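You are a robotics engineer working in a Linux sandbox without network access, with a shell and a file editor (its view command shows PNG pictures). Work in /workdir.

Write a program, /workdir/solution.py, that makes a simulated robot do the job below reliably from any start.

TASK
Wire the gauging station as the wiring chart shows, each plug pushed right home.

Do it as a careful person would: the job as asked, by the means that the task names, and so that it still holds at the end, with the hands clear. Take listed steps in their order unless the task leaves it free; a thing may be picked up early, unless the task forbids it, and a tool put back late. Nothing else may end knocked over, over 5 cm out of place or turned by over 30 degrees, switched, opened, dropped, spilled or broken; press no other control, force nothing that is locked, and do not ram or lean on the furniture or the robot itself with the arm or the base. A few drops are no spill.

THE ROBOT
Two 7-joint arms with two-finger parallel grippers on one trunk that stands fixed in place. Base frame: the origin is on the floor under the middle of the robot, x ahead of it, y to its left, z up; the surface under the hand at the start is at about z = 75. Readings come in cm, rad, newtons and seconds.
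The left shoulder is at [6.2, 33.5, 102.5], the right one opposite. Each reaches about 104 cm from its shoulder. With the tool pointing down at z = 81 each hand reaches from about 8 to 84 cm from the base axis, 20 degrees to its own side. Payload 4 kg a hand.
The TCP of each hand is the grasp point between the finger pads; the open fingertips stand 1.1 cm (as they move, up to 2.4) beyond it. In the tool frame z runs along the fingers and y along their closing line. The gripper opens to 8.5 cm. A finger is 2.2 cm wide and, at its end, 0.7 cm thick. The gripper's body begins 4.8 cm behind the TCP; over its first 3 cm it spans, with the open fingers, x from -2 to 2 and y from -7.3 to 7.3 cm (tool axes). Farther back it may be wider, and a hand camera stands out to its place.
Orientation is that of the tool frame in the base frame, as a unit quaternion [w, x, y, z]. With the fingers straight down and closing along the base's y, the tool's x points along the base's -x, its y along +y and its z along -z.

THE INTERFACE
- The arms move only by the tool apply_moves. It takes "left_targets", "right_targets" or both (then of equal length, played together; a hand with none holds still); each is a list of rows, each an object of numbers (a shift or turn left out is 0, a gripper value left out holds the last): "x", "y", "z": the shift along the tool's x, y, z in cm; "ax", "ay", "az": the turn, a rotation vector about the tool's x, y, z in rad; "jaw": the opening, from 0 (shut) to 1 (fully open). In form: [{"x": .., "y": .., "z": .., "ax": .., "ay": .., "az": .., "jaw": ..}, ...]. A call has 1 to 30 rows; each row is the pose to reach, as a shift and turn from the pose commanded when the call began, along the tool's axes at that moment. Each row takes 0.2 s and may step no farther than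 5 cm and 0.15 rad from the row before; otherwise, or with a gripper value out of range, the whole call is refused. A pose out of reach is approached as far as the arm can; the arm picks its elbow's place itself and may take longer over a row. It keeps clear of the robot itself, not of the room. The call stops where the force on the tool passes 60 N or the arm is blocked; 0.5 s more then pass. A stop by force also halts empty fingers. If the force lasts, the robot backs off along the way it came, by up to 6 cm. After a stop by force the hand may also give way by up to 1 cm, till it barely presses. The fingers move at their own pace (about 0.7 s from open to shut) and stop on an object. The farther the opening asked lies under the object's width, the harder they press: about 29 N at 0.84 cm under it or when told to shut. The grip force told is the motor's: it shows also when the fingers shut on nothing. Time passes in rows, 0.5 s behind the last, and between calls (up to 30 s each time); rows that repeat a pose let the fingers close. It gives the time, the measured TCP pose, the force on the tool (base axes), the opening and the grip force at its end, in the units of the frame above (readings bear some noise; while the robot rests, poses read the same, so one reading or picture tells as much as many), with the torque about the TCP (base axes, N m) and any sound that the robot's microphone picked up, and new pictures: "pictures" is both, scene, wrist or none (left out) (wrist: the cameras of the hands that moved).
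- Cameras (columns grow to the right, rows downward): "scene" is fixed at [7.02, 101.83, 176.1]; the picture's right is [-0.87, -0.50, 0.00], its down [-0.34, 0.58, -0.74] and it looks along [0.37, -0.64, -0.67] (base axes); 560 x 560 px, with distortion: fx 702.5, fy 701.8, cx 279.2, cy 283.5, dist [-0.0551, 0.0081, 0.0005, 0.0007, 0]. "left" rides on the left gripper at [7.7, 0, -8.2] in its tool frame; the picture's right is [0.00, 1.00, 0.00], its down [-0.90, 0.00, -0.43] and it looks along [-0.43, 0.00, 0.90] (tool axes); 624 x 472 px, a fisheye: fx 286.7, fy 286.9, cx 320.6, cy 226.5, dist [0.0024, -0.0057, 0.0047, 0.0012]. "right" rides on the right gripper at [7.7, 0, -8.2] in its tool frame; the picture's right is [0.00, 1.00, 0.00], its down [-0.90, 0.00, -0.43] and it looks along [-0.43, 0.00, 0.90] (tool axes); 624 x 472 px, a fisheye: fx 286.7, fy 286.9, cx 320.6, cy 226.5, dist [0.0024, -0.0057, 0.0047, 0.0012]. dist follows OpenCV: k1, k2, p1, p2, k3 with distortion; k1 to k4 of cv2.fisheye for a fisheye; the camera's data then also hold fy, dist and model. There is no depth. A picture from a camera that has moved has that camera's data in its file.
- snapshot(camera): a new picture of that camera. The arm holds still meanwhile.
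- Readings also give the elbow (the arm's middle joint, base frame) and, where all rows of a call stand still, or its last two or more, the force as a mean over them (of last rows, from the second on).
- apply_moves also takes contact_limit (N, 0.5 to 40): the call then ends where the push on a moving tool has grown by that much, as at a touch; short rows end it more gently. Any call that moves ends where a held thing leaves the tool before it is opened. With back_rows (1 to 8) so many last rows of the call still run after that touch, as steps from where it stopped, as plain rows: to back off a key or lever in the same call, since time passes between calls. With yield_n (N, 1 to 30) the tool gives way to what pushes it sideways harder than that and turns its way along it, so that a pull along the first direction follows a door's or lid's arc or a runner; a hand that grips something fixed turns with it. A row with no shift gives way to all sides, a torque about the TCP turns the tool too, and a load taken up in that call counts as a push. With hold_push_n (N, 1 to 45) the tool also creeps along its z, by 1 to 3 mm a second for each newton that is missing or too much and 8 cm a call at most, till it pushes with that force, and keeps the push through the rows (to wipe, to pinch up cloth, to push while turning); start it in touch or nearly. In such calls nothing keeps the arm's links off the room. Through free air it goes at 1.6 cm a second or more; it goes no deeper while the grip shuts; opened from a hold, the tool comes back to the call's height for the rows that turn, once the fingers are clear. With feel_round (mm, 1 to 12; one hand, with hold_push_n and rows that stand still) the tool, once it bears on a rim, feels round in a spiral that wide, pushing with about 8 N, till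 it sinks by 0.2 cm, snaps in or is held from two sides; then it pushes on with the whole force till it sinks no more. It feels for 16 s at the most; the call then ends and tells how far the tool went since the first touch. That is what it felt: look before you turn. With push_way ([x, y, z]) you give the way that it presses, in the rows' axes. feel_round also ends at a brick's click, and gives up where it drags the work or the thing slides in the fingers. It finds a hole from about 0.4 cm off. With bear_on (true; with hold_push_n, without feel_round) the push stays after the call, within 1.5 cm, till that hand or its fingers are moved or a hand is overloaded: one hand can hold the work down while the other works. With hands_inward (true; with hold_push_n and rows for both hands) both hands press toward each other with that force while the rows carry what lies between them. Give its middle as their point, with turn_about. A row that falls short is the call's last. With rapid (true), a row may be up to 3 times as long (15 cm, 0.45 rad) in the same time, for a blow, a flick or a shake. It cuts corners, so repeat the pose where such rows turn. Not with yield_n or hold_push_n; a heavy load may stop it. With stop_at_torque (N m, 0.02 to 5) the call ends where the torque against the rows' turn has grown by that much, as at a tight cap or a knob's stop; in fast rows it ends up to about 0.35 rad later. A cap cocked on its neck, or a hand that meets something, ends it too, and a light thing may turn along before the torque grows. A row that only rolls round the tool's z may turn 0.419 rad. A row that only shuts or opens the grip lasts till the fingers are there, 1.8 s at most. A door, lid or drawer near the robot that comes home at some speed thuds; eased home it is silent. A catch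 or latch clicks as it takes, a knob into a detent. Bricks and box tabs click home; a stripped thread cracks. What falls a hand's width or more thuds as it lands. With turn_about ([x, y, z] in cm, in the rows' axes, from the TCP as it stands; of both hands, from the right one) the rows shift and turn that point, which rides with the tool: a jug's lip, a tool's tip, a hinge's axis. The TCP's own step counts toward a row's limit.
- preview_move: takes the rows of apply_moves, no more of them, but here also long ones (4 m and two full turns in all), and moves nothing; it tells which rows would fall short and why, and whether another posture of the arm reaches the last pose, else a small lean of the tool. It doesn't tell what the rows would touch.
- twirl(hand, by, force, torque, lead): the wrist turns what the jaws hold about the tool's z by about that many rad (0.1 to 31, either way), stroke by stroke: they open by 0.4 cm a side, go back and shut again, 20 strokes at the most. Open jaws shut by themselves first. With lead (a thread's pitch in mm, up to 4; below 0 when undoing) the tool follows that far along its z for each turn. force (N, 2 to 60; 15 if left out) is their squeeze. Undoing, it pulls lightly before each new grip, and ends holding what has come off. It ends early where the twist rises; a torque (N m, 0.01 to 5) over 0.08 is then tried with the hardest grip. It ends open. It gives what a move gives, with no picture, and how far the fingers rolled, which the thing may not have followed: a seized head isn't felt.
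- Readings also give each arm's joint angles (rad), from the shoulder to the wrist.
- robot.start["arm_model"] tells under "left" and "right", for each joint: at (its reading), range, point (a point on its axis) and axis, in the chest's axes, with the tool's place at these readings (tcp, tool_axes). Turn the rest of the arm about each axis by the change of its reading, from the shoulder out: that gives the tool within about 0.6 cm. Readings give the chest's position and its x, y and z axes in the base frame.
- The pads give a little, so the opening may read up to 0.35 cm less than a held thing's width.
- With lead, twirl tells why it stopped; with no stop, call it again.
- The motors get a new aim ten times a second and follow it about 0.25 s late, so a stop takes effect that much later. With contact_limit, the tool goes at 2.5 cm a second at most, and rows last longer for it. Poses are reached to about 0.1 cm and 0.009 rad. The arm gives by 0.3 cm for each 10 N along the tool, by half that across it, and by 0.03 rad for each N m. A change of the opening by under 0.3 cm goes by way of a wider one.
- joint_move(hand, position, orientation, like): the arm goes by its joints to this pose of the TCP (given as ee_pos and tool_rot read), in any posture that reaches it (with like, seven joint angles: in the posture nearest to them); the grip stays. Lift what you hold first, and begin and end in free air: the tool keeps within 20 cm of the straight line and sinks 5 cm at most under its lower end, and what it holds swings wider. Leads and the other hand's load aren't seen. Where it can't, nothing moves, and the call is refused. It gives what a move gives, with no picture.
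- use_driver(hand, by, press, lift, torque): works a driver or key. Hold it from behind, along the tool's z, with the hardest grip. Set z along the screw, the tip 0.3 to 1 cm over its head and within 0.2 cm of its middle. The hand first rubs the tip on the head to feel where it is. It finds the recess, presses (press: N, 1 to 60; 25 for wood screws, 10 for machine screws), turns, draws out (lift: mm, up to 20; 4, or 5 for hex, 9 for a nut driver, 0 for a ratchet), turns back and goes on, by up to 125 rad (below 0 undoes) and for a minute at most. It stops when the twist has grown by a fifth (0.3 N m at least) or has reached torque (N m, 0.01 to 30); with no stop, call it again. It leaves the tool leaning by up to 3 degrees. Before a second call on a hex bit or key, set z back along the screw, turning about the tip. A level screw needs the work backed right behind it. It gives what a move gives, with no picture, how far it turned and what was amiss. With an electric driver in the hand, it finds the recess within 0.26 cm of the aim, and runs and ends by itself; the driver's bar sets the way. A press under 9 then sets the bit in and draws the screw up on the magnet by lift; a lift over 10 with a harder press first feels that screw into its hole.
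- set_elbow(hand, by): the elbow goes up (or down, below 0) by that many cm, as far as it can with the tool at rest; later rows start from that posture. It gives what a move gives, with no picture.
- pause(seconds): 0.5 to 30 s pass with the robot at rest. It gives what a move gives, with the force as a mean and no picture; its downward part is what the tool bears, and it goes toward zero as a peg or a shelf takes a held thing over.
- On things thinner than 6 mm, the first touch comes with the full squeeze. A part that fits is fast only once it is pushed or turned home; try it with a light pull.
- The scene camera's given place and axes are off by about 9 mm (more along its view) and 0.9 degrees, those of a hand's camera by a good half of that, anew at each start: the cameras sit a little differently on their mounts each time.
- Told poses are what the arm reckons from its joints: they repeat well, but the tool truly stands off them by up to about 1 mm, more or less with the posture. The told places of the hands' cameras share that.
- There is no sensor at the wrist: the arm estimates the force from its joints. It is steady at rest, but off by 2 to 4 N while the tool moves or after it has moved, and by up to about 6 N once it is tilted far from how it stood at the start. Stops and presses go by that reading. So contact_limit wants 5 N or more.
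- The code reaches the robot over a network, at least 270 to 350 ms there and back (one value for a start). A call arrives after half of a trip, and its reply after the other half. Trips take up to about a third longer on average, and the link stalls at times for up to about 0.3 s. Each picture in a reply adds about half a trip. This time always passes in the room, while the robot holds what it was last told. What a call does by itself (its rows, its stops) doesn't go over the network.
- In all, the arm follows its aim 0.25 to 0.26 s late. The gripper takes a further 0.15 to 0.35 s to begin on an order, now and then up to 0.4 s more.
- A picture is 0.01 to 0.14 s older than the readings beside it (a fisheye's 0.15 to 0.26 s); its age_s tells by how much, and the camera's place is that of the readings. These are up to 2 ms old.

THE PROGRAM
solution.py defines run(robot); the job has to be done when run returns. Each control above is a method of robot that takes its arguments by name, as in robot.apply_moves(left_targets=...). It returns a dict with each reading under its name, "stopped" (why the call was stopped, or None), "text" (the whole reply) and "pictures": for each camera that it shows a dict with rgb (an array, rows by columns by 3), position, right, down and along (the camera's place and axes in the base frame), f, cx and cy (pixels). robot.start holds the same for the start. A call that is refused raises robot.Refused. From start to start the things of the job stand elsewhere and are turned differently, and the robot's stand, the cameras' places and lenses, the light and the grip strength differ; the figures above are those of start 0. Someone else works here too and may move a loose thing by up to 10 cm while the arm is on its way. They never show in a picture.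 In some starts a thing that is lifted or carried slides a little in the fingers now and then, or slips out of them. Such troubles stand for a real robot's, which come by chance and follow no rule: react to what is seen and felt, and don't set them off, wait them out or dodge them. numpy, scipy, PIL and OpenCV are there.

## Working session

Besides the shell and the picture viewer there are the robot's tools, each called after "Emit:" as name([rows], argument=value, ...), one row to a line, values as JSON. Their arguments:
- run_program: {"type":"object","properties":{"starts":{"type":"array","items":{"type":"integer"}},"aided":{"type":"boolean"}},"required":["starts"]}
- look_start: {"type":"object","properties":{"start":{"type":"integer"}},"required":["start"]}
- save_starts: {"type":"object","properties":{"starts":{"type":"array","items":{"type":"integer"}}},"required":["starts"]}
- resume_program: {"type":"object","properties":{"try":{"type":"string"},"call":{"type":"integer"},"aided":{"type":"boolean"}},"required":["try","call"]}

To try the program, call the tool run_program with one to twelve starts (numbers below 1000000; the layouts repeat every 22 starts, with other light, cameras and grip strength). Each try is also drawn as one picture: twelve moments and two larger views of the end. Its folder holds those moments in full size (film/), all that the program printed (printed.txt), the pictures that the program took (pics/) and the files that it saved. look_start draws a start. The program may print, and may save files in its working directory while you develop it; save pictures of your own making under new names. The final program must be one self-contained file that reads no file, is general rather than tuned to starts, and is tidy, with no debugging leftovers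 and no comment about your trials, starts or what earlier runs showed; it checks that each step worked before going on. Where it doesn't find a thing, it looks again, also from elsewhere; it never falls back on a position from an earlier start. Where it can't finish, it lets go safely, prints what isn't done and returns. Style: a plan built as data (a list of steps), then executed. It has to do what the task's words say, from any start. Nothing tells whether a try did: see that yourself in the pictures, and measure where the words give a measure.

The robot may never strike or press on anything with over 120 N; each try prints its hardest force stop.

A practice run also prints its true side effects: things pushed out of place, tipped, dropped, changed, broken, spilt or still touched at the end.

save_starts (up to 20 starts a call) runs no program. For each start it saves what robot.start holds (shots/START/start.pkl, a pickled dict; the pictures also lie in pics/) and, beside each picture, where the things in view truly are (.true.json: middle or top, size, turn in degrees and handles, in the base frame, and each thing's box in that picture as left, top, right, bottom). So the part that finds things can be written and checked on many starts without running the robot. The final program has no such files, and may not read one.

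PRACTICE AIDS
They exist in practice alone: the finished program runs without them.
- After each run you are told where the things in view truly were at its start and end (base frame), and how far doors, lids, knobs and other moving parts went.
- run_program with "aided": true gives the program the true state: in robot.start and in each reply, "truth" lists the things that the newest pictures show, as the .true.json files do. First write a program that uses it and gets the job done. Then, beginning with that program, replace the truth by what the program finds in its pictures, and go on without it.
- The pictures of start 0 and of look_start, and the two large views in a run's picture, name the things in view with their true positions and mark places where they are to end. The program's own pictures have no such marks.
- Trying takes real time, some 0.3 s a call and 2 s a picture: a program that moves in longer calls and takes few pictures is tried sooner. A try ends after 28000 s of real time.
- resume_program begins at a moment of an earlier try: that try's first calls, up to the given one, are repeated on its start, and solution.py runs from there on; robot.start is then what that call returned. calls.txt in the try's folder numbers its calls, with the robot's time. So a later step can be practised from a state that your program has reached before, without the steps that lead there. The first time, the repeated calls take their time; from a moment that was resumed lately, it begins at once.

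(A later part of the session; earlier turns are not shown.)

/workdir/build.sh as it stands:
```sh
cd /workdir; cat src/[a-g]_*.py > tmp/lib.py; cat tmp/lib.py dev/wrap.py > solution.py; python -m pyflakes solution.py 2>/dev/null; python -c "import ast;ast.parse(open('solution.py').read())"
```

```bash
cd /workdir && sh build.sh && wc -l src/* solution.py && cat src/g_job.py
```

```text
    56 src/a_head.py
   205 src/b_arm.py
    65 src/c_view.py
   141 src/d_station.py
   163 src/e_plugs.py
    72 src/f_chart.py
   573 src/g_job.py
  1326 solution.py
  2601 total
# ---------------------------------------------------------------- the work

Held = namedtuple("Held", "colour offset backwards")
HOLD = np.array([-0.1, 0.0, 2.0])
OPEN = 2.6
LEAD_LENGTH = 55.0
SLACK = 42.0


def fingers_at(point, rot, clear):
    """The hand's pose with the fingertips over a point, their lowest corner that clear of the bench."""
    corner = 1.1 * abs(rot[2, 0]) + (OPEN / 2 + 0.5) * abs(rot[2, 1])
    return np.r_[point[:2], TABLE + clear + corner] - 2.4 * rot[:, 2], rot


class Grasp(namedtuple("Grasp", "arm plug backwards roll", defaults=(False, 0.0))):
    """A way to take hold of a lying plug."""

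    def pose(self, clear=0.15, shift=0.0):
        rot = attitude(self.plug.heading + np.pi * self.backwards, TILT, self.roll)
        return fingers_at(self.plug.pos + (shift - 0.25) * ahead(self.plug.heading), rot, clear)


def hand_outline(pos, rot, jaw):
    """Points on the outside of the fingers, the gripper's body and its camera."""
    z = np.linspace(-12.0, 2.4, 25)
    half = np.interp(z, [-10.0, -7.8, -6.5, -2.2, -1.8, 1.4, 2.4],
                     np.r_[4.5, 7.1, 7.1, jaw / 2 + np.array([3.4, 1.3, 1.3, 0.7])])
    deep = np.interp(z, [-12.0, -7.8, -4.8, -1.8], [4.0, 2.0, 2.0, 1.1])
    signs = np.stack(np.meshgrid(*[[-1, 0, 1]] * 3), -1).reshape(-1, 3)
    body = [np.c_[x * deep, y * half, z] for x, y, _ in signs[::3]]
    return pos + np.vstack(body + [CAMERA + 2.2 * signs]) @ rot.T


class Wiring:
    """The robot at the station: what it knows, and the steps that it can take."""
    # Places to look at the bench from: hand, share of the row's length, distance from the panels.
    LOOKOUTS = [("left", 0.12, 23.0), ("right", 0.9, 23.0), ("left", 0.4, 18.0), ("right", 0.68, 18.0),
                ("left", -0.12, 26.0), ("right", 1.1, 26.0)]

    def __init__(self, robot):
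        self.arms = {hand: Arm(robot, hand) for hand in ("left", "right")}
        self.active = "left"
        self.station = None
        self.leads, self.loose, self.refuted, self.benches, self.proud = [], [], [], [], []

    def call_up(self, hand):
        """Sends the other arm out of the way and returns this one, raised."""
        for arm in self.arms.values():
            if arm.hand != hand:
                arm.go_home()
        self.active = hand
        self.arms[hand].rise()
        return self.arms[hand]

    # ------------------------------------------------------------ looking

    def look_from(self, hand, share, out, up, tilt=0.0):
        """A view from a place before the station; None if that is out of reach."""
        station = self.station
        pose = camera_pose(station.place(share * station.length, out, up), station.heading, tilt)
        if self.arms[hand].posture(*pose) is None:
            return None
        self.call_up(hand).travel(*pose)
        return self.arms[hand].look()

    def find_row_ends(self):
        views = []
        for x, ys, z, tilt in ((35.0, (27.0, -22.0), 112.0, 0.35), (42.0, (36.0, -30.0), 104.0, 0.45),
                               (34.0, (30.0, -26.0), 100.0, 0.6)):
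            for arm, y in zip(self.arms.values(), ys):
                if arm.posture(*(pose := camera_pose(np.array([x, y, z]), 0.0, tilt))) is not None:
                    arm.travel(*pose)
                    views.append(arm.look())
            if (ends := find_row(views)) is not None:
                return ends
        raise Trouble("no row of sockets is in sight")

    def find_station(self):
        ends, views = self.find_row_ends(), []
        row = Station(*ends)
        for distance, shift in ((24.0, 0.0), (22.0, -0.08), (26.0, 0.08)):
            for hand, side in (("left", 1), ("right", -1)):
                arm = self.call_up(hand)
                for share, yaw, dip, roll in ((0.2, -0.55, 0.72, 0.0), (0.05, 0.0, 0.9, 0.0), (0.2, 0.0, 0.8, -0.3),
                                              (0.42, 0.0, 0.75, 0.3), (0.3, 0.55, 0.72, 0.0)):
                    heading = row.heading + side * yaw
                    target = row.place((0.5 - side * (0.5 - share - shift)) * row.length, 0.0, SOCKET_HEIGHT)
                    sight = ahead(heading) * np.cos(dip) - UP * np.sin(dip)
                    pose = camera_pose(target - distance * sight, heading, np.pi / 2 - dip - 0.4, side * roll)
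                    if arm.posture(*pose) is not None:
                        arm.travel(*pose)
                        views.append(arm.look())
            sockets = measure_sockets(views, ends, [arm.mount for arm in self.arms.values()])
            if len(sockets) == len(SOCKETS):
                self.station = Station(sockets[0], sockets[-1], dict(zip(SOCKETS, sockets)))
                return True
        raise Trouble(f"{len(sockets)} sockets are in sight, not {len(SOCKETS)}")

    def study_chart(self):
        for hand, share, out in (("right", 0.55, 12.0), ("left", 0.45, 12.0), ("right", 0.62, 8.0), ("left", 0.38, 8.0)):
            view = self.look_from(hand, share, out, 42.0, 0.95)
            if view is not None and (leads := read_chart(view, self.station)):
                self.leads = leads
                note("chart", hand, leads)
                return True
        raise Trouble("the chart cannot be read")

    def observe(self, view, centre, size):
        """Brings the list of loose plugs up to date from a view of a part of the bench."""
        bench = Bench(view, self.station, centre, size)
        self.loose = [plug for plug in self.loose if not bench.shows(plug.pos[None, None])]
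        self.loose += [plug for colour in TINTS for plug in bench.plugs(colour) if self.credible(plug)]
        return bench

    def credible(self, plug):
        """Whether a plug lies within its lead's length, and is no faint likeness that a closer look has refuted."""
        anchor = self.anchor(plug.colour)
        if anchor is not None and np.linalg.norm(plug.pos - anchor) > LEAD_LENGTH + 4.0:
            return False
        return plug.score > 0.78 or not any(other.colour == plug.colour and np.linalg.norm(other.pos - plug.pos) < 1.5
                                            for other in self.refuted)

    def survey(self, colours=tuple(TINTS)):
        """Looks the bench over, from one place after another till the loose plugs of these colours are found."""
        lookouts = sorted(self.LOOKOUTS[:2], key=lambda lookout: lookout[0] != self.active) + self.LOOKOUTS[2:]
        for hand, share, out in lookouts:
            if all(len(self.plugs(colour, 0.7)) == self.missing(colour) for colour in colours):
                break
            if (view := self.look_from(hand, share, out, 38.0)) is not None:
                centre = self.station.place(share * self.station.length, 16.0)
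                self.benches = self.benches[-4:] + [self.observe(view, centre, (22.0, 40.0))]
        return True

    def missing(self, colour):
        return 2 - list(self.station.seated.values()).count(colour)

    def plugs(self, colour, floor=0.0):
        """The loose plugs of a colour where they were last seen, the clearest first."""
        seen = [plug for plug in self.loose if plug.colour == colour and plug.score > floor]
        return distinct(seen)[:max(self.missing(colour), 0)]

    def forget(self, colour, place=None):
        """Forgets where the plugs of a colour lie: the one at a place, or both."""
        self.loose = [plug for plug in self.loose
                      if plug.colour != colour or place is not None and np.linalg.norm(plug.pos - place) > 2.0]

    # ------------------------------------------------------------ choosing

    def fits(self, arm, pos, rot, jaw=OPEN):
        return not self.station.blocks(hand_outline(pos, rot, jaw)) and arm.reaches(pos, rot)

    def cramped(self, plug):
        """Whether a plug lies too near the panels for the hand."""
        pos, rot = Grasp(None, plug).pose()
        return self.station.blocks(hand_outline(pos + 0.5 * self.station.into, rot, OPEN))

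    def crowded(self, plug):
        """Whether another plug lies where the fingers have to go."""
        for colour in TINTS:
            for other in self.plugs(colour, 0.7):
                body = other.pos - plug.pos + np.outer(np.linspace(-1.5, 1.5, 7), ahead(other.heading))
                u, v = np.abs(body @ ahead(plug.heading)), np.abs(body @ ahead(plug.heading + np.pi / 2))
                if np.linalg.norm(other.pos - plug.pos) > 1.0 and ((u < 1.6) & (v < 2.6)).any():
                    return True
        return False

    def grasps(self, plug, hand):
        """The ways to take hold of a plug where it lies, the best first."""
        arms = sorted(self.arms.values(), key=lambda arm: arm.hand != hand)
        ways = (Grasp(arm, plug, backwards, roll) for backwards in (False, True)
                for roll in (0.0, 0.1, -0.1, 0.17, -0.17) for arm in arms)
        return [grasp for grasp in ways if self.fits(grasp.arm, *grasp.pose())]

    def along(self, name):
        return self.station.coordinates(self.station.sockets[name])[0]

    def hemmed_in(self, plugs, name):
        """Whether a lead's left plug has to cross a whole wired lead to get to its socket, or may have to."""
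        begin = self.station.coordinates(plugs[0].pos)[0] if plugs else -np.inf
        return any(begin < max(map(self.along, lead.sockets)) < self.along(name)
                   for lead in self.leads if not self.missing(lead.colour))

    def before_socket(self, arm, name, offset=HOLD):
        """The hand's pose with a plug, held at that offset, just before a socket; None if out of reach."""
        into = self.station.into
        for roll in (0.0, 0.2, 0.35):
            rot = attitude(self.station.heading, TILT, roll if arm.hand == "right" else -roll)
            pos = self.station.seat(name) - 2.1 * into - rot @ offset
            if arm.posture(np.r_[pos[:2], SAFE] - 3.0 * into, rot, pos + 2.5 * into) is not None:
                return pos, rot
        return None

    def anchor(self, colour):
        """The socket that holds one plug of a lead, or None."""
        return next((self.station.sockets[name] for name, seated in self.station.seated.items()
                     if seated == colour), None)

    # ------------------------------------------------------------ handling

    @staticmethod
    def lower(arm, pos):
        """Goes straight down to a place near the bench; returns how far above it something was touched."""
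        arm.move(pos + 3.0 * UP)
        touched = (arm.move(pos + 0.8 * UP, stride=0.5, contact_limit=8)
                   or arm.move(pos, stride=0.12, contact_limit=6))
        if not touched:
            return 0.0
        arm.move(arm.pos + 0.1 * UP)
        return arm.aim[0][2] - pos[2]

    def hover(self, grasp):
        """Brings the open fingers over a plug and finds it anew from there. Returns the grasp and the view of it."""
        arm, plug = grasp.arm, grasp.plug
        for _ in range(4):
            pos, rot = grasp._replace(plug=plug).pose()
            if self.station.blocks(hand_outline(pos + 0.3 * UP - 0.3 * self.station.into, rot, OPEN)):
                break
            if np.linalg.norm((pos - arm.pos)[:2]) > 8.0 or np.linalg.norm(rotvec(arm.rot.T @ rot)) > 0.3:
                arm.go_above(pos, rot)
            arm.move(pos + 6.0 * UP, rot, jaw=OPEN, rest=2)
            bench = self.observe(arm.look(), plug.pos, (12.0, 12.0))
            seen = max((other for other in bench.plugs(plug.colour, 0.45)
                        if other.score > 0.6 or np.linalg.norm(other.pos - plug.pos) < 1.5),
                       key=lambda other: other.score - 0.03 * np.linalg.norm(other.pos - plug.pos), default=None)
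            note('hover', plug.colour, seen and (seen.pos - plug.pos, round(wrap(seen.heading - plug.heading), 2), round(seen.score, 2)))
            if seen is None:
                self.refuted.append(plug)
                self.forget(plug.colour)
                break
            if np.linalg.norm(seen.pos - plug.pos) < 1.0 and abs(wrap(seen.heading - plug.heading)) < 0.2:
                return grasp._replace(plug=seen), bench
            plug = seen
        raise Trouble(f"the {plug.colour} plug is not where it can be taken")

    def comb(self, grasp, way):
        """Runs the open fingers along a plug, which pushes off a cable that lies across it."""
        arm = grasp.arm
        for begin, end in ((-3.2, 4.0), (-3.2, 2.0)):
            poses = [grasp.pose(0.45 - abs(grasp.roll), way * shift) for shift in (begin, end)]
            if not any(self.station.blocks(hand_outline(*pose, OPEN)) for pose in poses):
                arm.move(poses[0][0] + 6.0 * UP, poses[0][1])
                high = self.lower(arm, poses[0][0])
                note('comb', way, round(high, 2))
                arm.move(poses[1][0] + high * UP, stride=0.5, contact_limit=10)
                arm.move(arm.aim[0] + 6.0 * UP)
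                return

    @staticmethod
    def clasp(arm, held):
        """Shuts the fingers; tells whether they hold a plug and nothing else."""
        arm.move(jaw=0.0, rest=3)
        if 1.25 < arm.width < 1.52 and not caught_cable(arm.look(), arm, held.colour):
            arm.held = held
        note('clasp', arm.width, arm.held is not None)
        return arm.held is not None

    def grip(self, grasp, bench):
        """Takes hold of a lying plug, above any cable beside it; tells whether that worked."""
        arm, plug = grasp.arm, grasp.plug
        clear = 0.45 if not grasp.roll and bench.strangers(plug, (-1.6, 1.2), (0.9, 1.4)) > 0.85 else 0.15
        pos, rot = grasp.pose(clear)
        arm.move(pos + 5.0 * UP, rot)
        high = self.lower(arm, pos)
        note('grip', grasp.backwards, grasp.roll, clear, round(high, 2))
        offset = arm.rot.T @ (plug.pos - arm.pos) * [1, 0, 1]
        if clear + high < 0.75 and self.clasp(arm, Held(plug.colour, offset, grasp.backwards)):
            return True
        arm.move(jaw=OPEN, rest=3)
        arm.move(pos + 6.0 * UP, stride=1.5)
        return False

    def pick(self, grasp):
        """Clears a plug of what lies on and beside it, takes it and lifts it."""
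        arm, colour = self.call_up(grasp.arm.hand), grasp.plug.colour
        for attempt, way in enumerate((1, -1, 1)):
            grasp, bench = self.hover(grasp)
            beset = bench.strangers(grasp.plug, (-1.5, 1.5), (0.0, 0.3)) > 0.5 or self.crowded(grasp.plug)
            if (attempt == 2 or not beset) and self.grip(grasp, bench):
                break
            self.comb(grasp, way)
        self.forget(colour, grasp.plug.pos)
        if arm.held is None:
            raise Stuck(f"the fingers did not get the {colour} plug alone")
        (pos, rot), anchor = arm.aim, self.anchor(colour)
        lifted = np.r_[pos[:2], SAFE]
        if anchor is not None and np.linalg.norm(lifted - anchor) > SLACK:
            lifted += unit((anchor - lifted) * [1, 1, 0]) * (np.linalg.norm(lifted - anchor) - SLACK)
        arm.follow([(pos + 2.5 * UP, rot), (lifted, rot)], stride=2.0)
        self.check_hold(arm)

    def unplug(self, name):
        """Pulls a plug out of its socket and lifts it; returns the arm that holds it."""
        station = self.station
        hands = ("left", "right") if name.startswith("probe") else ("right", "left")
        arm = self.call_up(next(hand for hand in hands if self.before_socket(self.arms[hand], name)))
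        pos, rot = self.before_socket(arm, name)
        pos = pos + (1.6 if name in self.proud else 2.0) * station.into
        arm.go_above(pos, rot)
        arm.move(pos + 5.0 * UP, jaw=OPEN, rest=3)
        if arm.move(pos, stride=0.5, contact_limit=8) or not self.clasp(arm, Held(station.seated[name], HOLD, False)):
            if arm.width < 1.0:
                del station.seated[name]
            raise Stuck(f"the fingers did not get the plug in {name} alone")
        arm.move(pos - 3.5 * station.into, stride=0.25)
        note('unplug', name, 'pop' in arm.text, arm.width)
        if "pop" in arm.text or arm.width > 1.2:
            del station.seated[name]
        arm.move(np.r_[pos[:2], SAFE] - 6.0 * station.into, stride=2.0)
        self.check_hold(arm)
        return arm

    @staticmethod
    def check_hold(arm):
        if not 1.2 < arm.width < 1.6:
            raise Trouble(f"the {arm.held.colour} plug slipped out of the fingers")

    def tow(self, arm, side, share, out):
        """Pulls a lead to one side and up by its held plug, till the other one is drawn to about a place."""
        station = self.station
        for reach, (tilt, roll) in product((35.0, 27.0, 20.0, 12.0), ((TILT, 0.0), (TILT, 0.3), (0.6, 0.0), (0.9, 0.0))):
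            along = (0.5 + side * (share - 0.5)) * station.length + side * reach
            pos = station.place(along, out, np.sqrt((LEAD_LENGTH - 2.0) ** 2 - reach ** 2))
            heading = station.heading - side * 1.2
            rot = attitude(heading, tilt, side * roll)
            if -16.0 < along < station.length + 14.0 and arm.posture(pos, rot) is not None:
                self.forget(arm.held.colour)
                stop = arm.follow([(np.r_[pos[:2], SAFE + 6.0], attitude(heading, TILT)), (pos, rot)], stride=2.5, contact_limit=12)
                note('tow', np.array(station.coordinates(arm.pos)), tilt, roll, stop)
                return self.check_hold(arm)

    def rake(self, plug):
        """Draws a plug away from the panels with the fingertips: from behind it, or else from on top."""
        station, rot = self.station, attitude(self.station.heading, 0.25)
        along, out, _ = station.coordinates(plug.pos)
        arms = sorted(self.arms.values(), key=lambda arm: (arm.hand == "left") != (plug.pos[1] > 0))
        unwired = out < 14.0 and all(abs(self.along(name) - along) > 6.0 for name in station.seated)
        for start, shift, arm in product((out - 3.0, out - 2.2, 1.45), (0.0, -1.0, 1.0, -2.0, 2.0), arms):
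            pos, _ = fingers_at(station.place(along + shift, start), rot, 0.45)
            if unwired and start > out - 3.1 and self.fits(arm, pos, rot, 1.2):
                self.call_up(arm.hand).go_above(pos, rot)
                arm.move(pos + 8.0 * UP, jaw=1.2, rest=3)
                high = self.lower(arm, pos)
                note('rake', plug.colour, np.array([along, out, wrap(plug.heading - station.heading), start, shift, high]))
                bearing = dict(hold_push_n=5, push_way=(rot.T @ -UP).tolist()) if high else dict(contact_limit=12)
                arm.move(arm.aim[0] - max(9.5 - out, 5.0) * station.into, stride=0.4, **bearing)
                arm.move(arm.aim[0] + 0.3 * station.into + 7.0 * UP, jaw=OPEN, stride=2.0, rest=2)
                self.forget(plug.colour, plug.pos)
                self.observe(arm.look(), arm.pos, (12.0, 12.0))
                return
        raise Stuck(f"the {plug.colour} plug lies where the fingers cannot get at it")

    def lay_down(self, arm, name=None):
        """Lays the held plug on a free place, if it can be one from where it can go into the named socket."""
        station, held = self.station, arm.held
        places = grid(station.place(0.0, 0.0, PLUG_LEVEL - TABLE), station.right,
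                      np.arange(-10.0, station.length + 12.0, 1.5), -station.into, np.arange(11.0, 31.0, 1.5))
        room = np.zeros(places.shape[:2])
        for bench in self.benches + [Bench(arm.look(), station, arm.pos, (22.0, 22.0))]:
            room = np.where(bench.shows(places), bench.room(places, held.colour), room)
        wish = station.seat(name) - 20.0 * station.into if name else arm.pos
        cost = 0.08 * np.linalg.norm(places - wish, axis=-1) - np.minimum(room, 3.5)
        if (anchor := self.anchor(held.colour)) is not None:
            cost += 100.0 * (np.linalg.norm(places - anchor, axis=-1) > SLACK)
        takers = [a for a in self.arms.values() if name is None or self.before_socket(a, name)]
        for place in places.reshape(-1, 3)[np.argsort(cost.ravel())[:400]]:
            for heading in station.heading + np.array([0.0, 1.3, -1.3]):
                plug = Plug(held.colour, place, heading, 0.75)
                rot = attitude(heading + np.pi * held.backwards, TILT)
                pos = place + 0.1 * UP - rot @ held.offset
                if self.fits(arm, pos, rot) and any(self.fits(a, *Grasp(a, plug).pose()) for a in takers):
                    note('lay down', np.array(station.coordinates(place)), round(heading, 1))
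                    arm.go_above(pos, rot)
                    self.lower(arm, pos)
                    self.loose.append(plug)
                    return self.release(arm)
        raise Trouble(f"there is no free place for the {held.colour} plug")

    @staticmethod
    def release(arm):
        arm.held = None
        arm.move(jaw=2.5, rest=3)
        arm.move(arm.aim[0] + 4.0 * UP, stride=1.5)
        arm.rise()

    def insert(self, arm, name):
        station, colour = self.station, arm.held.colour
        pos, rot = self.before_socket(arm, name, arm.held.offset)
        arm.travel(np.r_[pos[:2], SAFE] - 3.0 * station.into, rot, pos + 2.5 * station.into)
        self.check_hold(arm)
        arm.move(pos + 5.5 * UP, stride=2.0)
        if arm.move(pos, stride=0.5, contact_limit=8):
            raise Trouble(f"something is in the way before {name}")
        way = (rot.T @ station.into).tolist()
        arm.move(rest=2, hold_push_n=25, push_way=way, feel_round=5)
        note('insert', name, "snap" in arm.text, arm.pos + arm.rot @ arm.held.offset - station.seat(name))
        if "snap" not in arm.text and "it sank" in arm.text:
            arm.move(rest=8, hold_push_n=25, push_way=way)
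            note('push', "snap" in arm.text)
        if "snap" not in arm.text:
            raise Trouble(f"the {colour} plug did not snap into {name}")
        station.seated[name] = colour
        self.release(arm)

    def recover(self):
        """Frees the hand after trouble: a plug that is still held is laid down."""
        arm = self.arms[self.active]
        if arm.held is not None and arm.width > 1.0:
            into = self.station.into
            arm.move(arm.pos - into * max(7.0 - self.station.coordinates(arm.pos)[1], 0.0), stride=0.5)
            arm.rise()
            try:
                return self.lay_down(arm)
            except Trouble:
                self.lower(arm, np.r_[arm.pos[:2], TABLE + 2.8])
        if self.station is not None:
            self.release(arm)

    # ------------------------------------------------------------ steps; each tells whether its aim is reached

    def get_ready(self):
        for arm in self.arms.values():
            arm.turn_wrist_over()
        return True

    def draw_out(self, colour):
        """Draws the plugs of a lead away from the panels till the hand has room."""
        self.survey([colour])
        cramped = [plug for plug in self.plugs(colour) if self.cramped(plug)]
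        note('draw out', colour, [(np.r_[self.station.coordinates(p.pos)[:2], p.heading, p.score]) for p in self.plugs(colour)])
        if cramped:
            self.rake(cramped[0])
        return not cramped

    def plug_in(self, colour, name, other):
        """Puts a plug into the named socket, or else brings it to a better place. The lead's other socket is other."""
        station = self.station
        if name in station.seated:
            return True
        self.survey([colour])
        way = np.sign(SOCKETS.index(other) - SOCKETS.index(name)) * station.right
        plugs = sorted(self.plugs(colour), key=lambda plug: plug.pos @ way)
        note(colour, name, [(np.r_[station.coordinates(p.pos)[:2], p.heading, p.score]) for p in plugs])
        if not plugs or len(plugs) < self.missing(colour) and ahead(plugs[0].heading) @ way > 0:
            raise Stuck(f"the {colour} plug for {name} is not in sight")
        grasps = self.grasps(plugs[0], "left" if plugs[0].pos[1] + station.sockets[name][1] > 0 else "right")
        if not grasps:
            self.rake(plugs[0])
            return False
        direct = next((grasp for grasp in grasps if not grasp.backwards and self.before_socket(grasp.arm, name)), None)
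        grasp = direct or grasps[0]
        self.pick(grasp)
        if direct and other not in station.seated and way @ station.right < 0 and self.hemmed_in(plugs[1:], other):
            self.tow(grasp.arm, 1, 0.65, np.clip(station.coordinates(grasp.plug.pos)[1] + 4.0, 14.0, 28.0))
        (self.insert if direct else self.lay_down)(grasp.arm, name)
        return direct is not None

    def pull_free(self, lead, share, out):
        """Gets a lead's last loose plug into the open by towing it with the seated one, which then goes back."""
        seated = [name for name in lead.sockets if name in self.station.seated]
        if len(seated) == 1:
            arm = self.unplug(seated[0])
            self.tow(arm, -1 if seated[0].startswith("probe") else 1, share, out)
            self.insert(arm, seated[0])
        return True

    def reseat(self, name):
        """Takes a plug that stands proud out of its socket and pushes it home anew."""
        self.insert(self.unplug(name), name)
        return True

    def inspect(self):
        """Looks at every socket and notes which hold their plug, and which of these plugs stand proud."""
        station = self.station
        places = sorted((("left", 0.1), ("left", 0.42), ("right", 0.6), ("right", 0.9)),
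                        key=lambda place: place[0] != self.active)
        views = [view for hand, share in places if (view := self.look_from(hand, share, 12.0, 28.0, 0.1))]
        station.seated, self.proud, self.loose, self.refuted = {}, [], [], []
        for colour, names in self.leads:
            for name in names:
                nearest = sorted(views, key=lambda view: np.linalg.norm(view.pos - station.seat(name)))[:2]
                there, home = max(socket_state(view, station, name, colour) for view in nearest)
                if there:
                    station.seated[name] = colour
                if there and not home:
                    self.proud.append(name)
        note('inspect', [name for name in SOCKETS if name not in station.seated], self.proud)
        return True

    def withdraw(self):
        for arm in self.arms.values():
            arm.go_home()
        return True

    def undone(self):
        seated = self.station.seated if self.station else {}
        return [name for name in SOCKETS if name not in seated or name in self.proud]


# ---------------------------------------------------------------- the plan

Step = namedtuple("Step", "action arguments tries")
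OPENING = [Step(Wiring.get_ready, (), 2), Step(Wiring.find_station, (), 2), Step(Wiring.study_chart, (), 2)]
CLOSING = [Step(Wiring.withdraw, (), 2)]


def wiring_order(job):
    """The unfinished leads in an order that lays few wired ones on loose plugs.

    The probes' leads come first, from the panels outwards; but one waits if another's plug lies before its sockets.
    """
    def places(lead):
        return [job.station.coordinates(plug.pos)[:2] for plug in job.plugs(lead.colour)]

    def to_probe(lead):
        return any(name.startswith("probe") for name in lead.sockets)

    def rank(lead):
        waits = any(abs(along + 3.0 - job.along(name)) < 5.0 and out < 13.0 for name in lead.sockets
                    for other in leads if other != lead and to_probe(other) for along, out in places(other))
        return not to_probe(lead), waits, min([out for _, out in places(lead)], default=np.inf)

    leads, order = [lead for lead in job.leads if job.missing(lead.colour)], []
    while leads:
        order.append(min(leads, key=rank))
        leads.remove(order[-1])
    return order


def clearing_plan(job):
    """The steps that make the plugs ready to be taken."""
    return ([Step(Wiring.reseat, (name,), 1) for name in job.proud] + [Step(Wiring.survey, (), 2)]
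            + [Step(Wiring.draw_out, (lead.colour,), 6) for lead in job.leads])


def wiring_plan(job):
    """The steps for each unfinished lead, right end first. A step whose aim is already reached does nothing."""
    plan = []
    for lead in wiring_order(job):
        left, right = sorted(lead.sockets, key=SOCKETS.index)
        connect = [Step(Wiring.plug_in, (lead.colour, *ends), 4) for ends in ((right, left), (left, right))]
        plan += connect + connect[:1]
        for place in ((0.78, 26.0), (0.66, 28.0)):
            plan += [Step(Wiring.pull_free, (lead, *place), 2)] + connect
    return plan + [Step(Wiring.inspect, (), 2)]


def carry_out(job, step):
    """Tries a step till its aim is reached; tells whether it was."""
    for _ in range(step.tries):
        try:
            if step.action(job, *step.arguments):
                return True
        except Trouble as trouble:
            print(trouble)
            with suppress(Trouble):
                job.recover()
            if isinstance(trouble, Stuck):
                break
    return False


def run(robot):
    job = Wiring(robot)
    keep(job)
    if all(carry_out(job, step) for step in OPENING):
        for _ in range(3):
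            for make_plan in (clearing_plan, wiring_plan) if job.undone() else ():
                for step in make_plan(job):
                    carry_out(job, step)
    for step in CLOSING:
        carry_out(job, step)
    print("Not done: " + ", ".join(job.undone()) if job.undone() else "Done: every plug is home.")
```

```bash
cd /workdir && cat src/a_head.py src/b_arm.py src/c_view.py
```

```text
"""Wires the gauging station as its chart shows.

Lengths are in cm, angles in rad, forces in N; places are in the robot's base frame.
"""
from collections import namedtuple
from contextlib import suppress
from itertools import product

import cv2
import numpy as np
from scipy import ndimage, optimize
from scipy.cluster import hierarchy
from scipy.spatial.transform import Rotation

TABLE = 75.0
UP = np.array([0.0, 0.0, 1.0])
SOCKET_HEIGHT = 4.0
PLUG_LEVEL = TABLE + 0.7
SAFE = TABLE + 16.0
TILT = 0.2
CAMERA = np.array([7.7, 0.0, -8.2])


class Trouble(Exception):
    """A step did not work out."""


class Stuck(Trouble):
    """A step did not work out, and the same step will not do better."""


def unit(v):
    return np.asarray(v, float) / np.linalg.norm(v)


def turn(rotvec):
    return cv2.Rodrigues(np.asarray(rotvec, float))[0]


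def rotvec(matrix):
    return Rotation.from_matrix(matrix).as_rotvec()


def wrap(angle):
    return (angle + np.pi) % (2 * np.pi) - np.pi


def ahead(heading):
    return np.array([np.cos(heading), np.sin(heading), 0.0])


def attitude(heading, tilt=0.0, roll=0.0):
    """Tool axes: fingers down, camera behind, fingertips swung ahead by tilt and left by roll."""
    return turn([0, 0, heading]) @ turn([roll, 0, 0]) @ turn([0, -tilt, 0]) @ np.diag([-1.0, 1, -1])


# ---------------------------------------------------------------- arms

class Chain:
    """Kinematics of one arm."""

    def __init__(self, start, hand):
        model = start["arm_model"][hand]
        chest, origin = np.array(start["chest axes"]).T, np.array(start["chest position"])
        self.rest, self.limit = np.array(model["at"]), np.array(model["range"])
        self.points = np.array(model["point"]) @ chest.T + origin
        self.axes = np.array([unit(chest @ axis) for axis in model["axis"]])
        self.tcp = chest @ model["tcp"] + origin
        self.tool = Rotation.from_matrix(chest @ np.array(model["tool_axes"]).T).as_matrix()

    def forward(self, q):
        """TCP, tool axes, and each joint's point and axis."""
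        rot, shift, points, axes = np.eye(3), np.zeros(3), [], []
        for point, axis, angle in zip(self.points, self.axes, np.asarray(q) - self.rest):
            points.append(rot @ point + shift)
            axes.append(rot @ axis)
            rot = rot @ turn(axis * angle)
            shift = points[-1] - rot @ point
        return rot @ self.tcp + shift, rot @ self.tool, np.array(points), np.array(axes)

    @staticmethod
    def lean(points):
        """How far the elbow is swung to the left about the line from shoulder to wrist."""
        line = unit(points[5] - points[1])
        left = unit([-line[1], line[0], 0.0])
        elbow = points[3] - points[1]
        return np.arctan2(elbow @ left, elbow @ np.cross(line, left))

    def inverse(self, pos, rot, seed, lean):
        """Joint angles near seed for a pose and an elbow lean, or None."""
        q = np.array(seed, float)
        for _ in range(40):
            tcp, tool, points, axes = self.forward(q)
            now = self.lean(points)
            error = np.r_[(pos - tcp) / 30, rotvec(rot @ tool.T), lean - now]
            if np.abs(error).max() < 2e-3:
                return wrap(q)
            jac = np.vstack([np.cross(axes, tcp - points).T / 30, axes.T, np.zeros(7)])
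            for i in range(4):
                moved = points.copy()
                moved[i + 1:] += 1e-4 * np.cross(axes[i], points[i + 1:] - points[i])
                jac[6, i] = (self.lean(moved) - now) / 1e-4
            step = np.linalg.solve(jac.T @ jac + 1e-4 * np.eye(7), jac.T @ error)
            q += step * min(1.0, 0.4 / np.abs(step).max())
        return None


class Arm:
    """One arm with its gripper and camera.

    It works with the wrist turned over, which puts the stops of the last joint behind the hand,
    and with the elbow leaning left, away from the wall at the bench's right end.
    It keeps to a span of y where it cannot meet the other arm at its home.
    """
    TURN_OVER = {"left": (-0.75, 0.25, -0.9, 1.5, 0.35), "right": (1.05, 0.25, 0.9, 1.5, -0.35)}
    HOME = {"left": (42.0, 54.0, 108.0), "right": (42.0, -35.0, 108.0)}
    SPAN = {"left": (-22.0, 70.0), "right": (-64.0, 30.0)}
    JOINT_ROOM = np.array([0.15, 0.15, 0.15, 0.05, 0.12, 0.15, 0.2])

    def __init__(self, robot, hand):
        self.robot, self.hand = robot, hand
        self.chain = Chain(robot.start, hand)
        self.mount = np.zeros(6)
        *upper, twist = self.TURN_OVER[hand]
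        self.seed = np.r_[upper, twist - np.sign(twist) * np.pi, -1.2, 0.0]
        self.read(robot.start)
        self.aim = self.pos, self.rot
        self.held = None

    def read(self, reply):
        w, x, y, z = reply[self.hand + "_tool_rot"]
        self.rot = Rotation.from_quat([x, y, z, w]).as_matrix()
        self.pos = np.array(reply[self.hand + "_ee_pos"], float)
        self.force = np.array(reply[self.hand + "_wrist_force"], float)
        self.width = reply[self.hand + "_gripper_width"]
        self.joints = np.array(reply[self.hand + "_joint angles"], float)
        self.text = reply["text"]

    def look(self):
        return View(self.robot.snapshot(camera=self.hand)["pictures"][self.hand], self.mount)

    def posture(self, pos, rot, then=None):
        """Joint angles for a pose, from which the hand can go straight on to a second place; or None."""
        if not self.SPAN[self.hand][0] < pos[1] < self.SPAN[self.hand][1]:
            return None
        for lean in (0.3, 0.5, 0.75, 1.0, 0.1, -0.2):
            q = self.solve(pos, rot, lean)
            if q is not None and (then is None or self.solve(then, rot, lean) is not None):
                return q
        return None

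    def solve(self, pos, rot, lean):
        """Joint angles that keep the joints off their stops and the elbow off the mast and the wall, or None."""
        chain = self.chain
        wrist = pos - rot[:, 2] * np.linalg.norm(chain.tcp - chain.points[5])
        if np.linalg.norm(wrist - chain.points[1]) > 72.0 or (q := chain.inverse(pos, rot, self.seed, lean)) is None:
            return None
        if q[5] > 0:
            q[4:] = wrap(q[4] + np.pi), -q[5], wrap(q[6] + np.pi)
        room = np.minimum(q - chain.limit[:, 0], chain.limit[:, 1] - q)
        elbow = chain.forward(q)[2][3]
        usual = q[4] * self.seed[4] > 0 and q[1] > 0 and q[5] < -0.3
        free = np.hypot(elbow[0] + 5, elbow[1]) > 18 and (lean > 0.2 or elbow[1] > -40)
        return q if usual and free and (room > self.JOINT_ROOM).all() else None

    def reaches(self, pos, rot):
        """Whether the hand can come down to a pose from the safe height."""
        return self.posture(np.r_[pos[:2], SAFE], rot, pos) is not None

    def to_joints(self, q, pose=None):
        """Goes to joint angles; False where the robot knows no way there."""
        pos, rot = pose or self.chain.forward(q)[:2]
        x, y, z, w = Rotation.from_matrix(rot).as_quat().tolist()
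        try:
            reply = self.robot.joint_move(hand=self.hand, position=pos.tolist(),
                                          orientation=[w, x, y, z], like=np.asarray(q).tolist())
        except self.robot.Refused:
            return False
        self.read(reply)
        self.aim = (self.pos, self.rot) if reply["stopped"] else (pos, rot)
        if reply["stopped"] or np.linalg.norm(self.pos - pos) > 1.5:
            raise Trouble(f"the {self.hand} arm was stopped: {reply['stopped']}")
        return True

    def turn_wrist_over(self):
        *upper, twist = self.TURN_OVER[self.hand]
        for q in (np.r_[upper, twist, 0.5, np.clip(self.joints[6], -2.8, 2.8)], np.r_[self.seed[:5], -0.5, 0.0]):
            if not self.to_joints(q):
                raise Trouble(f"the {self.hand} wrist could not be turned over")

    def rows(self, path, jaw=None):
        """Rows for apply_moves through a list of poses."""
        pos, rot = self.aim
        rows = [dict(zip(("x", "y", "z", "ax", "ay", "az"),
                         np.r_[rot.T @ (p - pos), rotvec(rot.T @ r)].tolist())) for p, r in path]
        return [dict(row, jaw=jaw / 8.5) for row in rows] if jaw is not None else rows

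    def follow(self, waypoints, jaw=None, stride=4.0, rest=0, **options):
        """Moves in straight lines through (place, axes) pairs; returns why it stopped early, or None."""
        path, (pos, rot) = [], self.aim
        for goal, goal_rot in waypoints:
            spin = rotvec(rot.T @ goal_rot)
            n = int(np.ceil(max(np.linalg.norm(goal - pos) / stride, np.linalg.norm(spin) / 0.13, 1)))
            path += [(pos + (goal - pos) * i / n, rot @ turn(spin * i / n)) for i in range(1, n + 1)]
            pos, rot = path[-1]
        path += path[-1:] * rest
        while path:
            n = next((i for i, (_, r) in enumerate(path[:30])
                      if np.linalg.norm(rotvec(self.aim[1].T @ r)) > 2.0), 30)
            part, path = path[:n], path[n:]
            try:
                reply = self.robot.apply_moves(**{self.hand + "_targets": self.rows(part, jaw)}, **options)
            except self.robot.Refused as refusal:
                raise Trouble(f"a move was refused: {refusal}") from refusal
            self.read(reply)
            self.aim = part[-1]
            short = (np.linalg.norm(self.pos - self.aim[0]) > 2.0
                     or np.linalg.norm(rotvec(self.rot.T @ self.aim[1])) > 0.08 or "short" in self.text)
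            if reply["stopped"] or short or "hold_push_n" in options:
                self.aim = self.pos, self.rot
                return reply["stopped"] or ("fell short" if short else None)
        return None

    def move(self, pos=None, rot=None, **options):
        pos = self.aim[0] if pos is None else np.asarray(pos, float)
        return self.follow([(pos, self.aim[1] if rot is None else rot)], **options)

    def travel(self, pos, rot, then=None):
        """Goes through free air by the joints, in pieces that stay near the straight line."""
        pos = np.asarray(pos, float)
        goal = self.posture(pos, rot, then)
        if goal is None:
            raise Trouble(f"{pos.round()} is out of the {self.hand} arm's reach")
        for _ in range(3):
            straight = (self.pos + pos) / 2
            tcp, tool, _, _ = self.chain.forward((self.joints + goal) / 2)
            if np.linalg.norm(tcp - straight) < 5.0 and tcp[2] > min(self.pos[2], pos[2]) - 1.0:
                break
            middle = self.posture(straight, tool)
            if middle is None or not self.to_joints(middle):
                break
        if not self.to_joints(goal, (pos, rot)) and self.move(pos, rot):
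            raise Trouble(f"the {self.hand} arm finds no way to {pos.round()}")

    def go_above(self, pos, rot):
        """Goes to the safe height over a pose."""
        self.rise()
        self.travel(np.r_[pos[:2], SAFE], rot, pos)

    def rise(self, height=SAFE):
        """Goes straight up to where the hand is clear of the station and the leads."""
        if self.pos[2] < height - 1.0:
            self.move(np.r_[self.aim[0][:2], height])

    def go_home(self):
        home = np.array(self.HOME[self.hand])
        if np.linalg.norm(self.pos - home) > 2.0:
            self.rise()
            self.travel(home, attitude(0.0, 0.3))


# ---------------------------------------------------------------- pictures

class View:
    """A hand camera's picture; mount is the camera's shift and turn from its told pose."""

    def __init__(self, picture, mount):
        self.rgb, self.mount = picture["rgb"].astype(np.float32), mount
        self.told_pos = np.array(picture["position"], float)
        self.told_axes = np.array([picture["right"], picture["down"], picture["along"]], float)
        self.focal = np.array([picture["f"], picture["fy"]])
        self.centre = np.array([picture["cx"], picture["cy"]])
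        self.lens = np.r_[picture["dist"][::-1], 1.0]

    @property
    def pos(self):
        return self.told_pos + self.told_axes.T @ self.mount[:3]

    @property
    def axes(self):
        return turn(self.mount[3:]).T @ self.told_axes

    def project(self, points):
        local = (np.asarray(points, float) - self.pos) @ self.axes.T
        radius = np.hypot(local[..., 0], local[..., 1]) + 1e-9
        angle = np.arctan2(radius, local[..., 2])
        bent = angle * np.polyval(self.lens, angle * angle)
        return self.centre + self.focal * local[..., :2] * (bent / radius)[..., None]

    def locate(self, pixels, height):
        """The points at a given height that pixels show."""
        flat = (pixels - self.centre) / self.focal
        angle = bent = np.linalg.norm(flat, axis=-1, keepdims=True) + 1e-9
        for _ in range(3):
            angle = bent / np.polyval(self.lens, angle * angle)
        rays = np.concatenate([flat / bent * np.sin(angle), np.cos(angle)], axis=-1) @ self.axes
        return self.pos + rays * (height - self.pos[2]) / rays[..., 2:]

    def sample(self, points):
        """Colours at a two-dimensional array of points."""
        return cv2.remap(self.rgb, self.project(points).astype(np.float32), None, cv2.INTER_LINEAR)


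def grid(origin, first, a, second, b):
    """The points origin + a[i] * first + b[j] * second."""
    return origin + a[:, None, None] * np.asarray(first) + b[None, :, None] * np.asarray(second)


def peaks(score, size, floor):
    """Indices of the local maxima over floor, best first."""
    found = np.argwhere((score == ndimage.maximum_filter(score, size)) & (score > floor))
    return sorted(map(tuple, found), key=lambda index: -score[index])


def vertex(values):
    """Where the parabola through three neighbouring values peaks, in steps from the middle one."""
    before, middle, after = values
    return (before - after) / (2 * (before - 2 * middle + after) - 1e-9)


def camera_pose(place, heading, tilt, roll=0.0):
    """The hand's pose that puts its camera at a place."""
    rot = attitude(heading, tilt, roll)
    return place - rot @ CAMERA, rot
```

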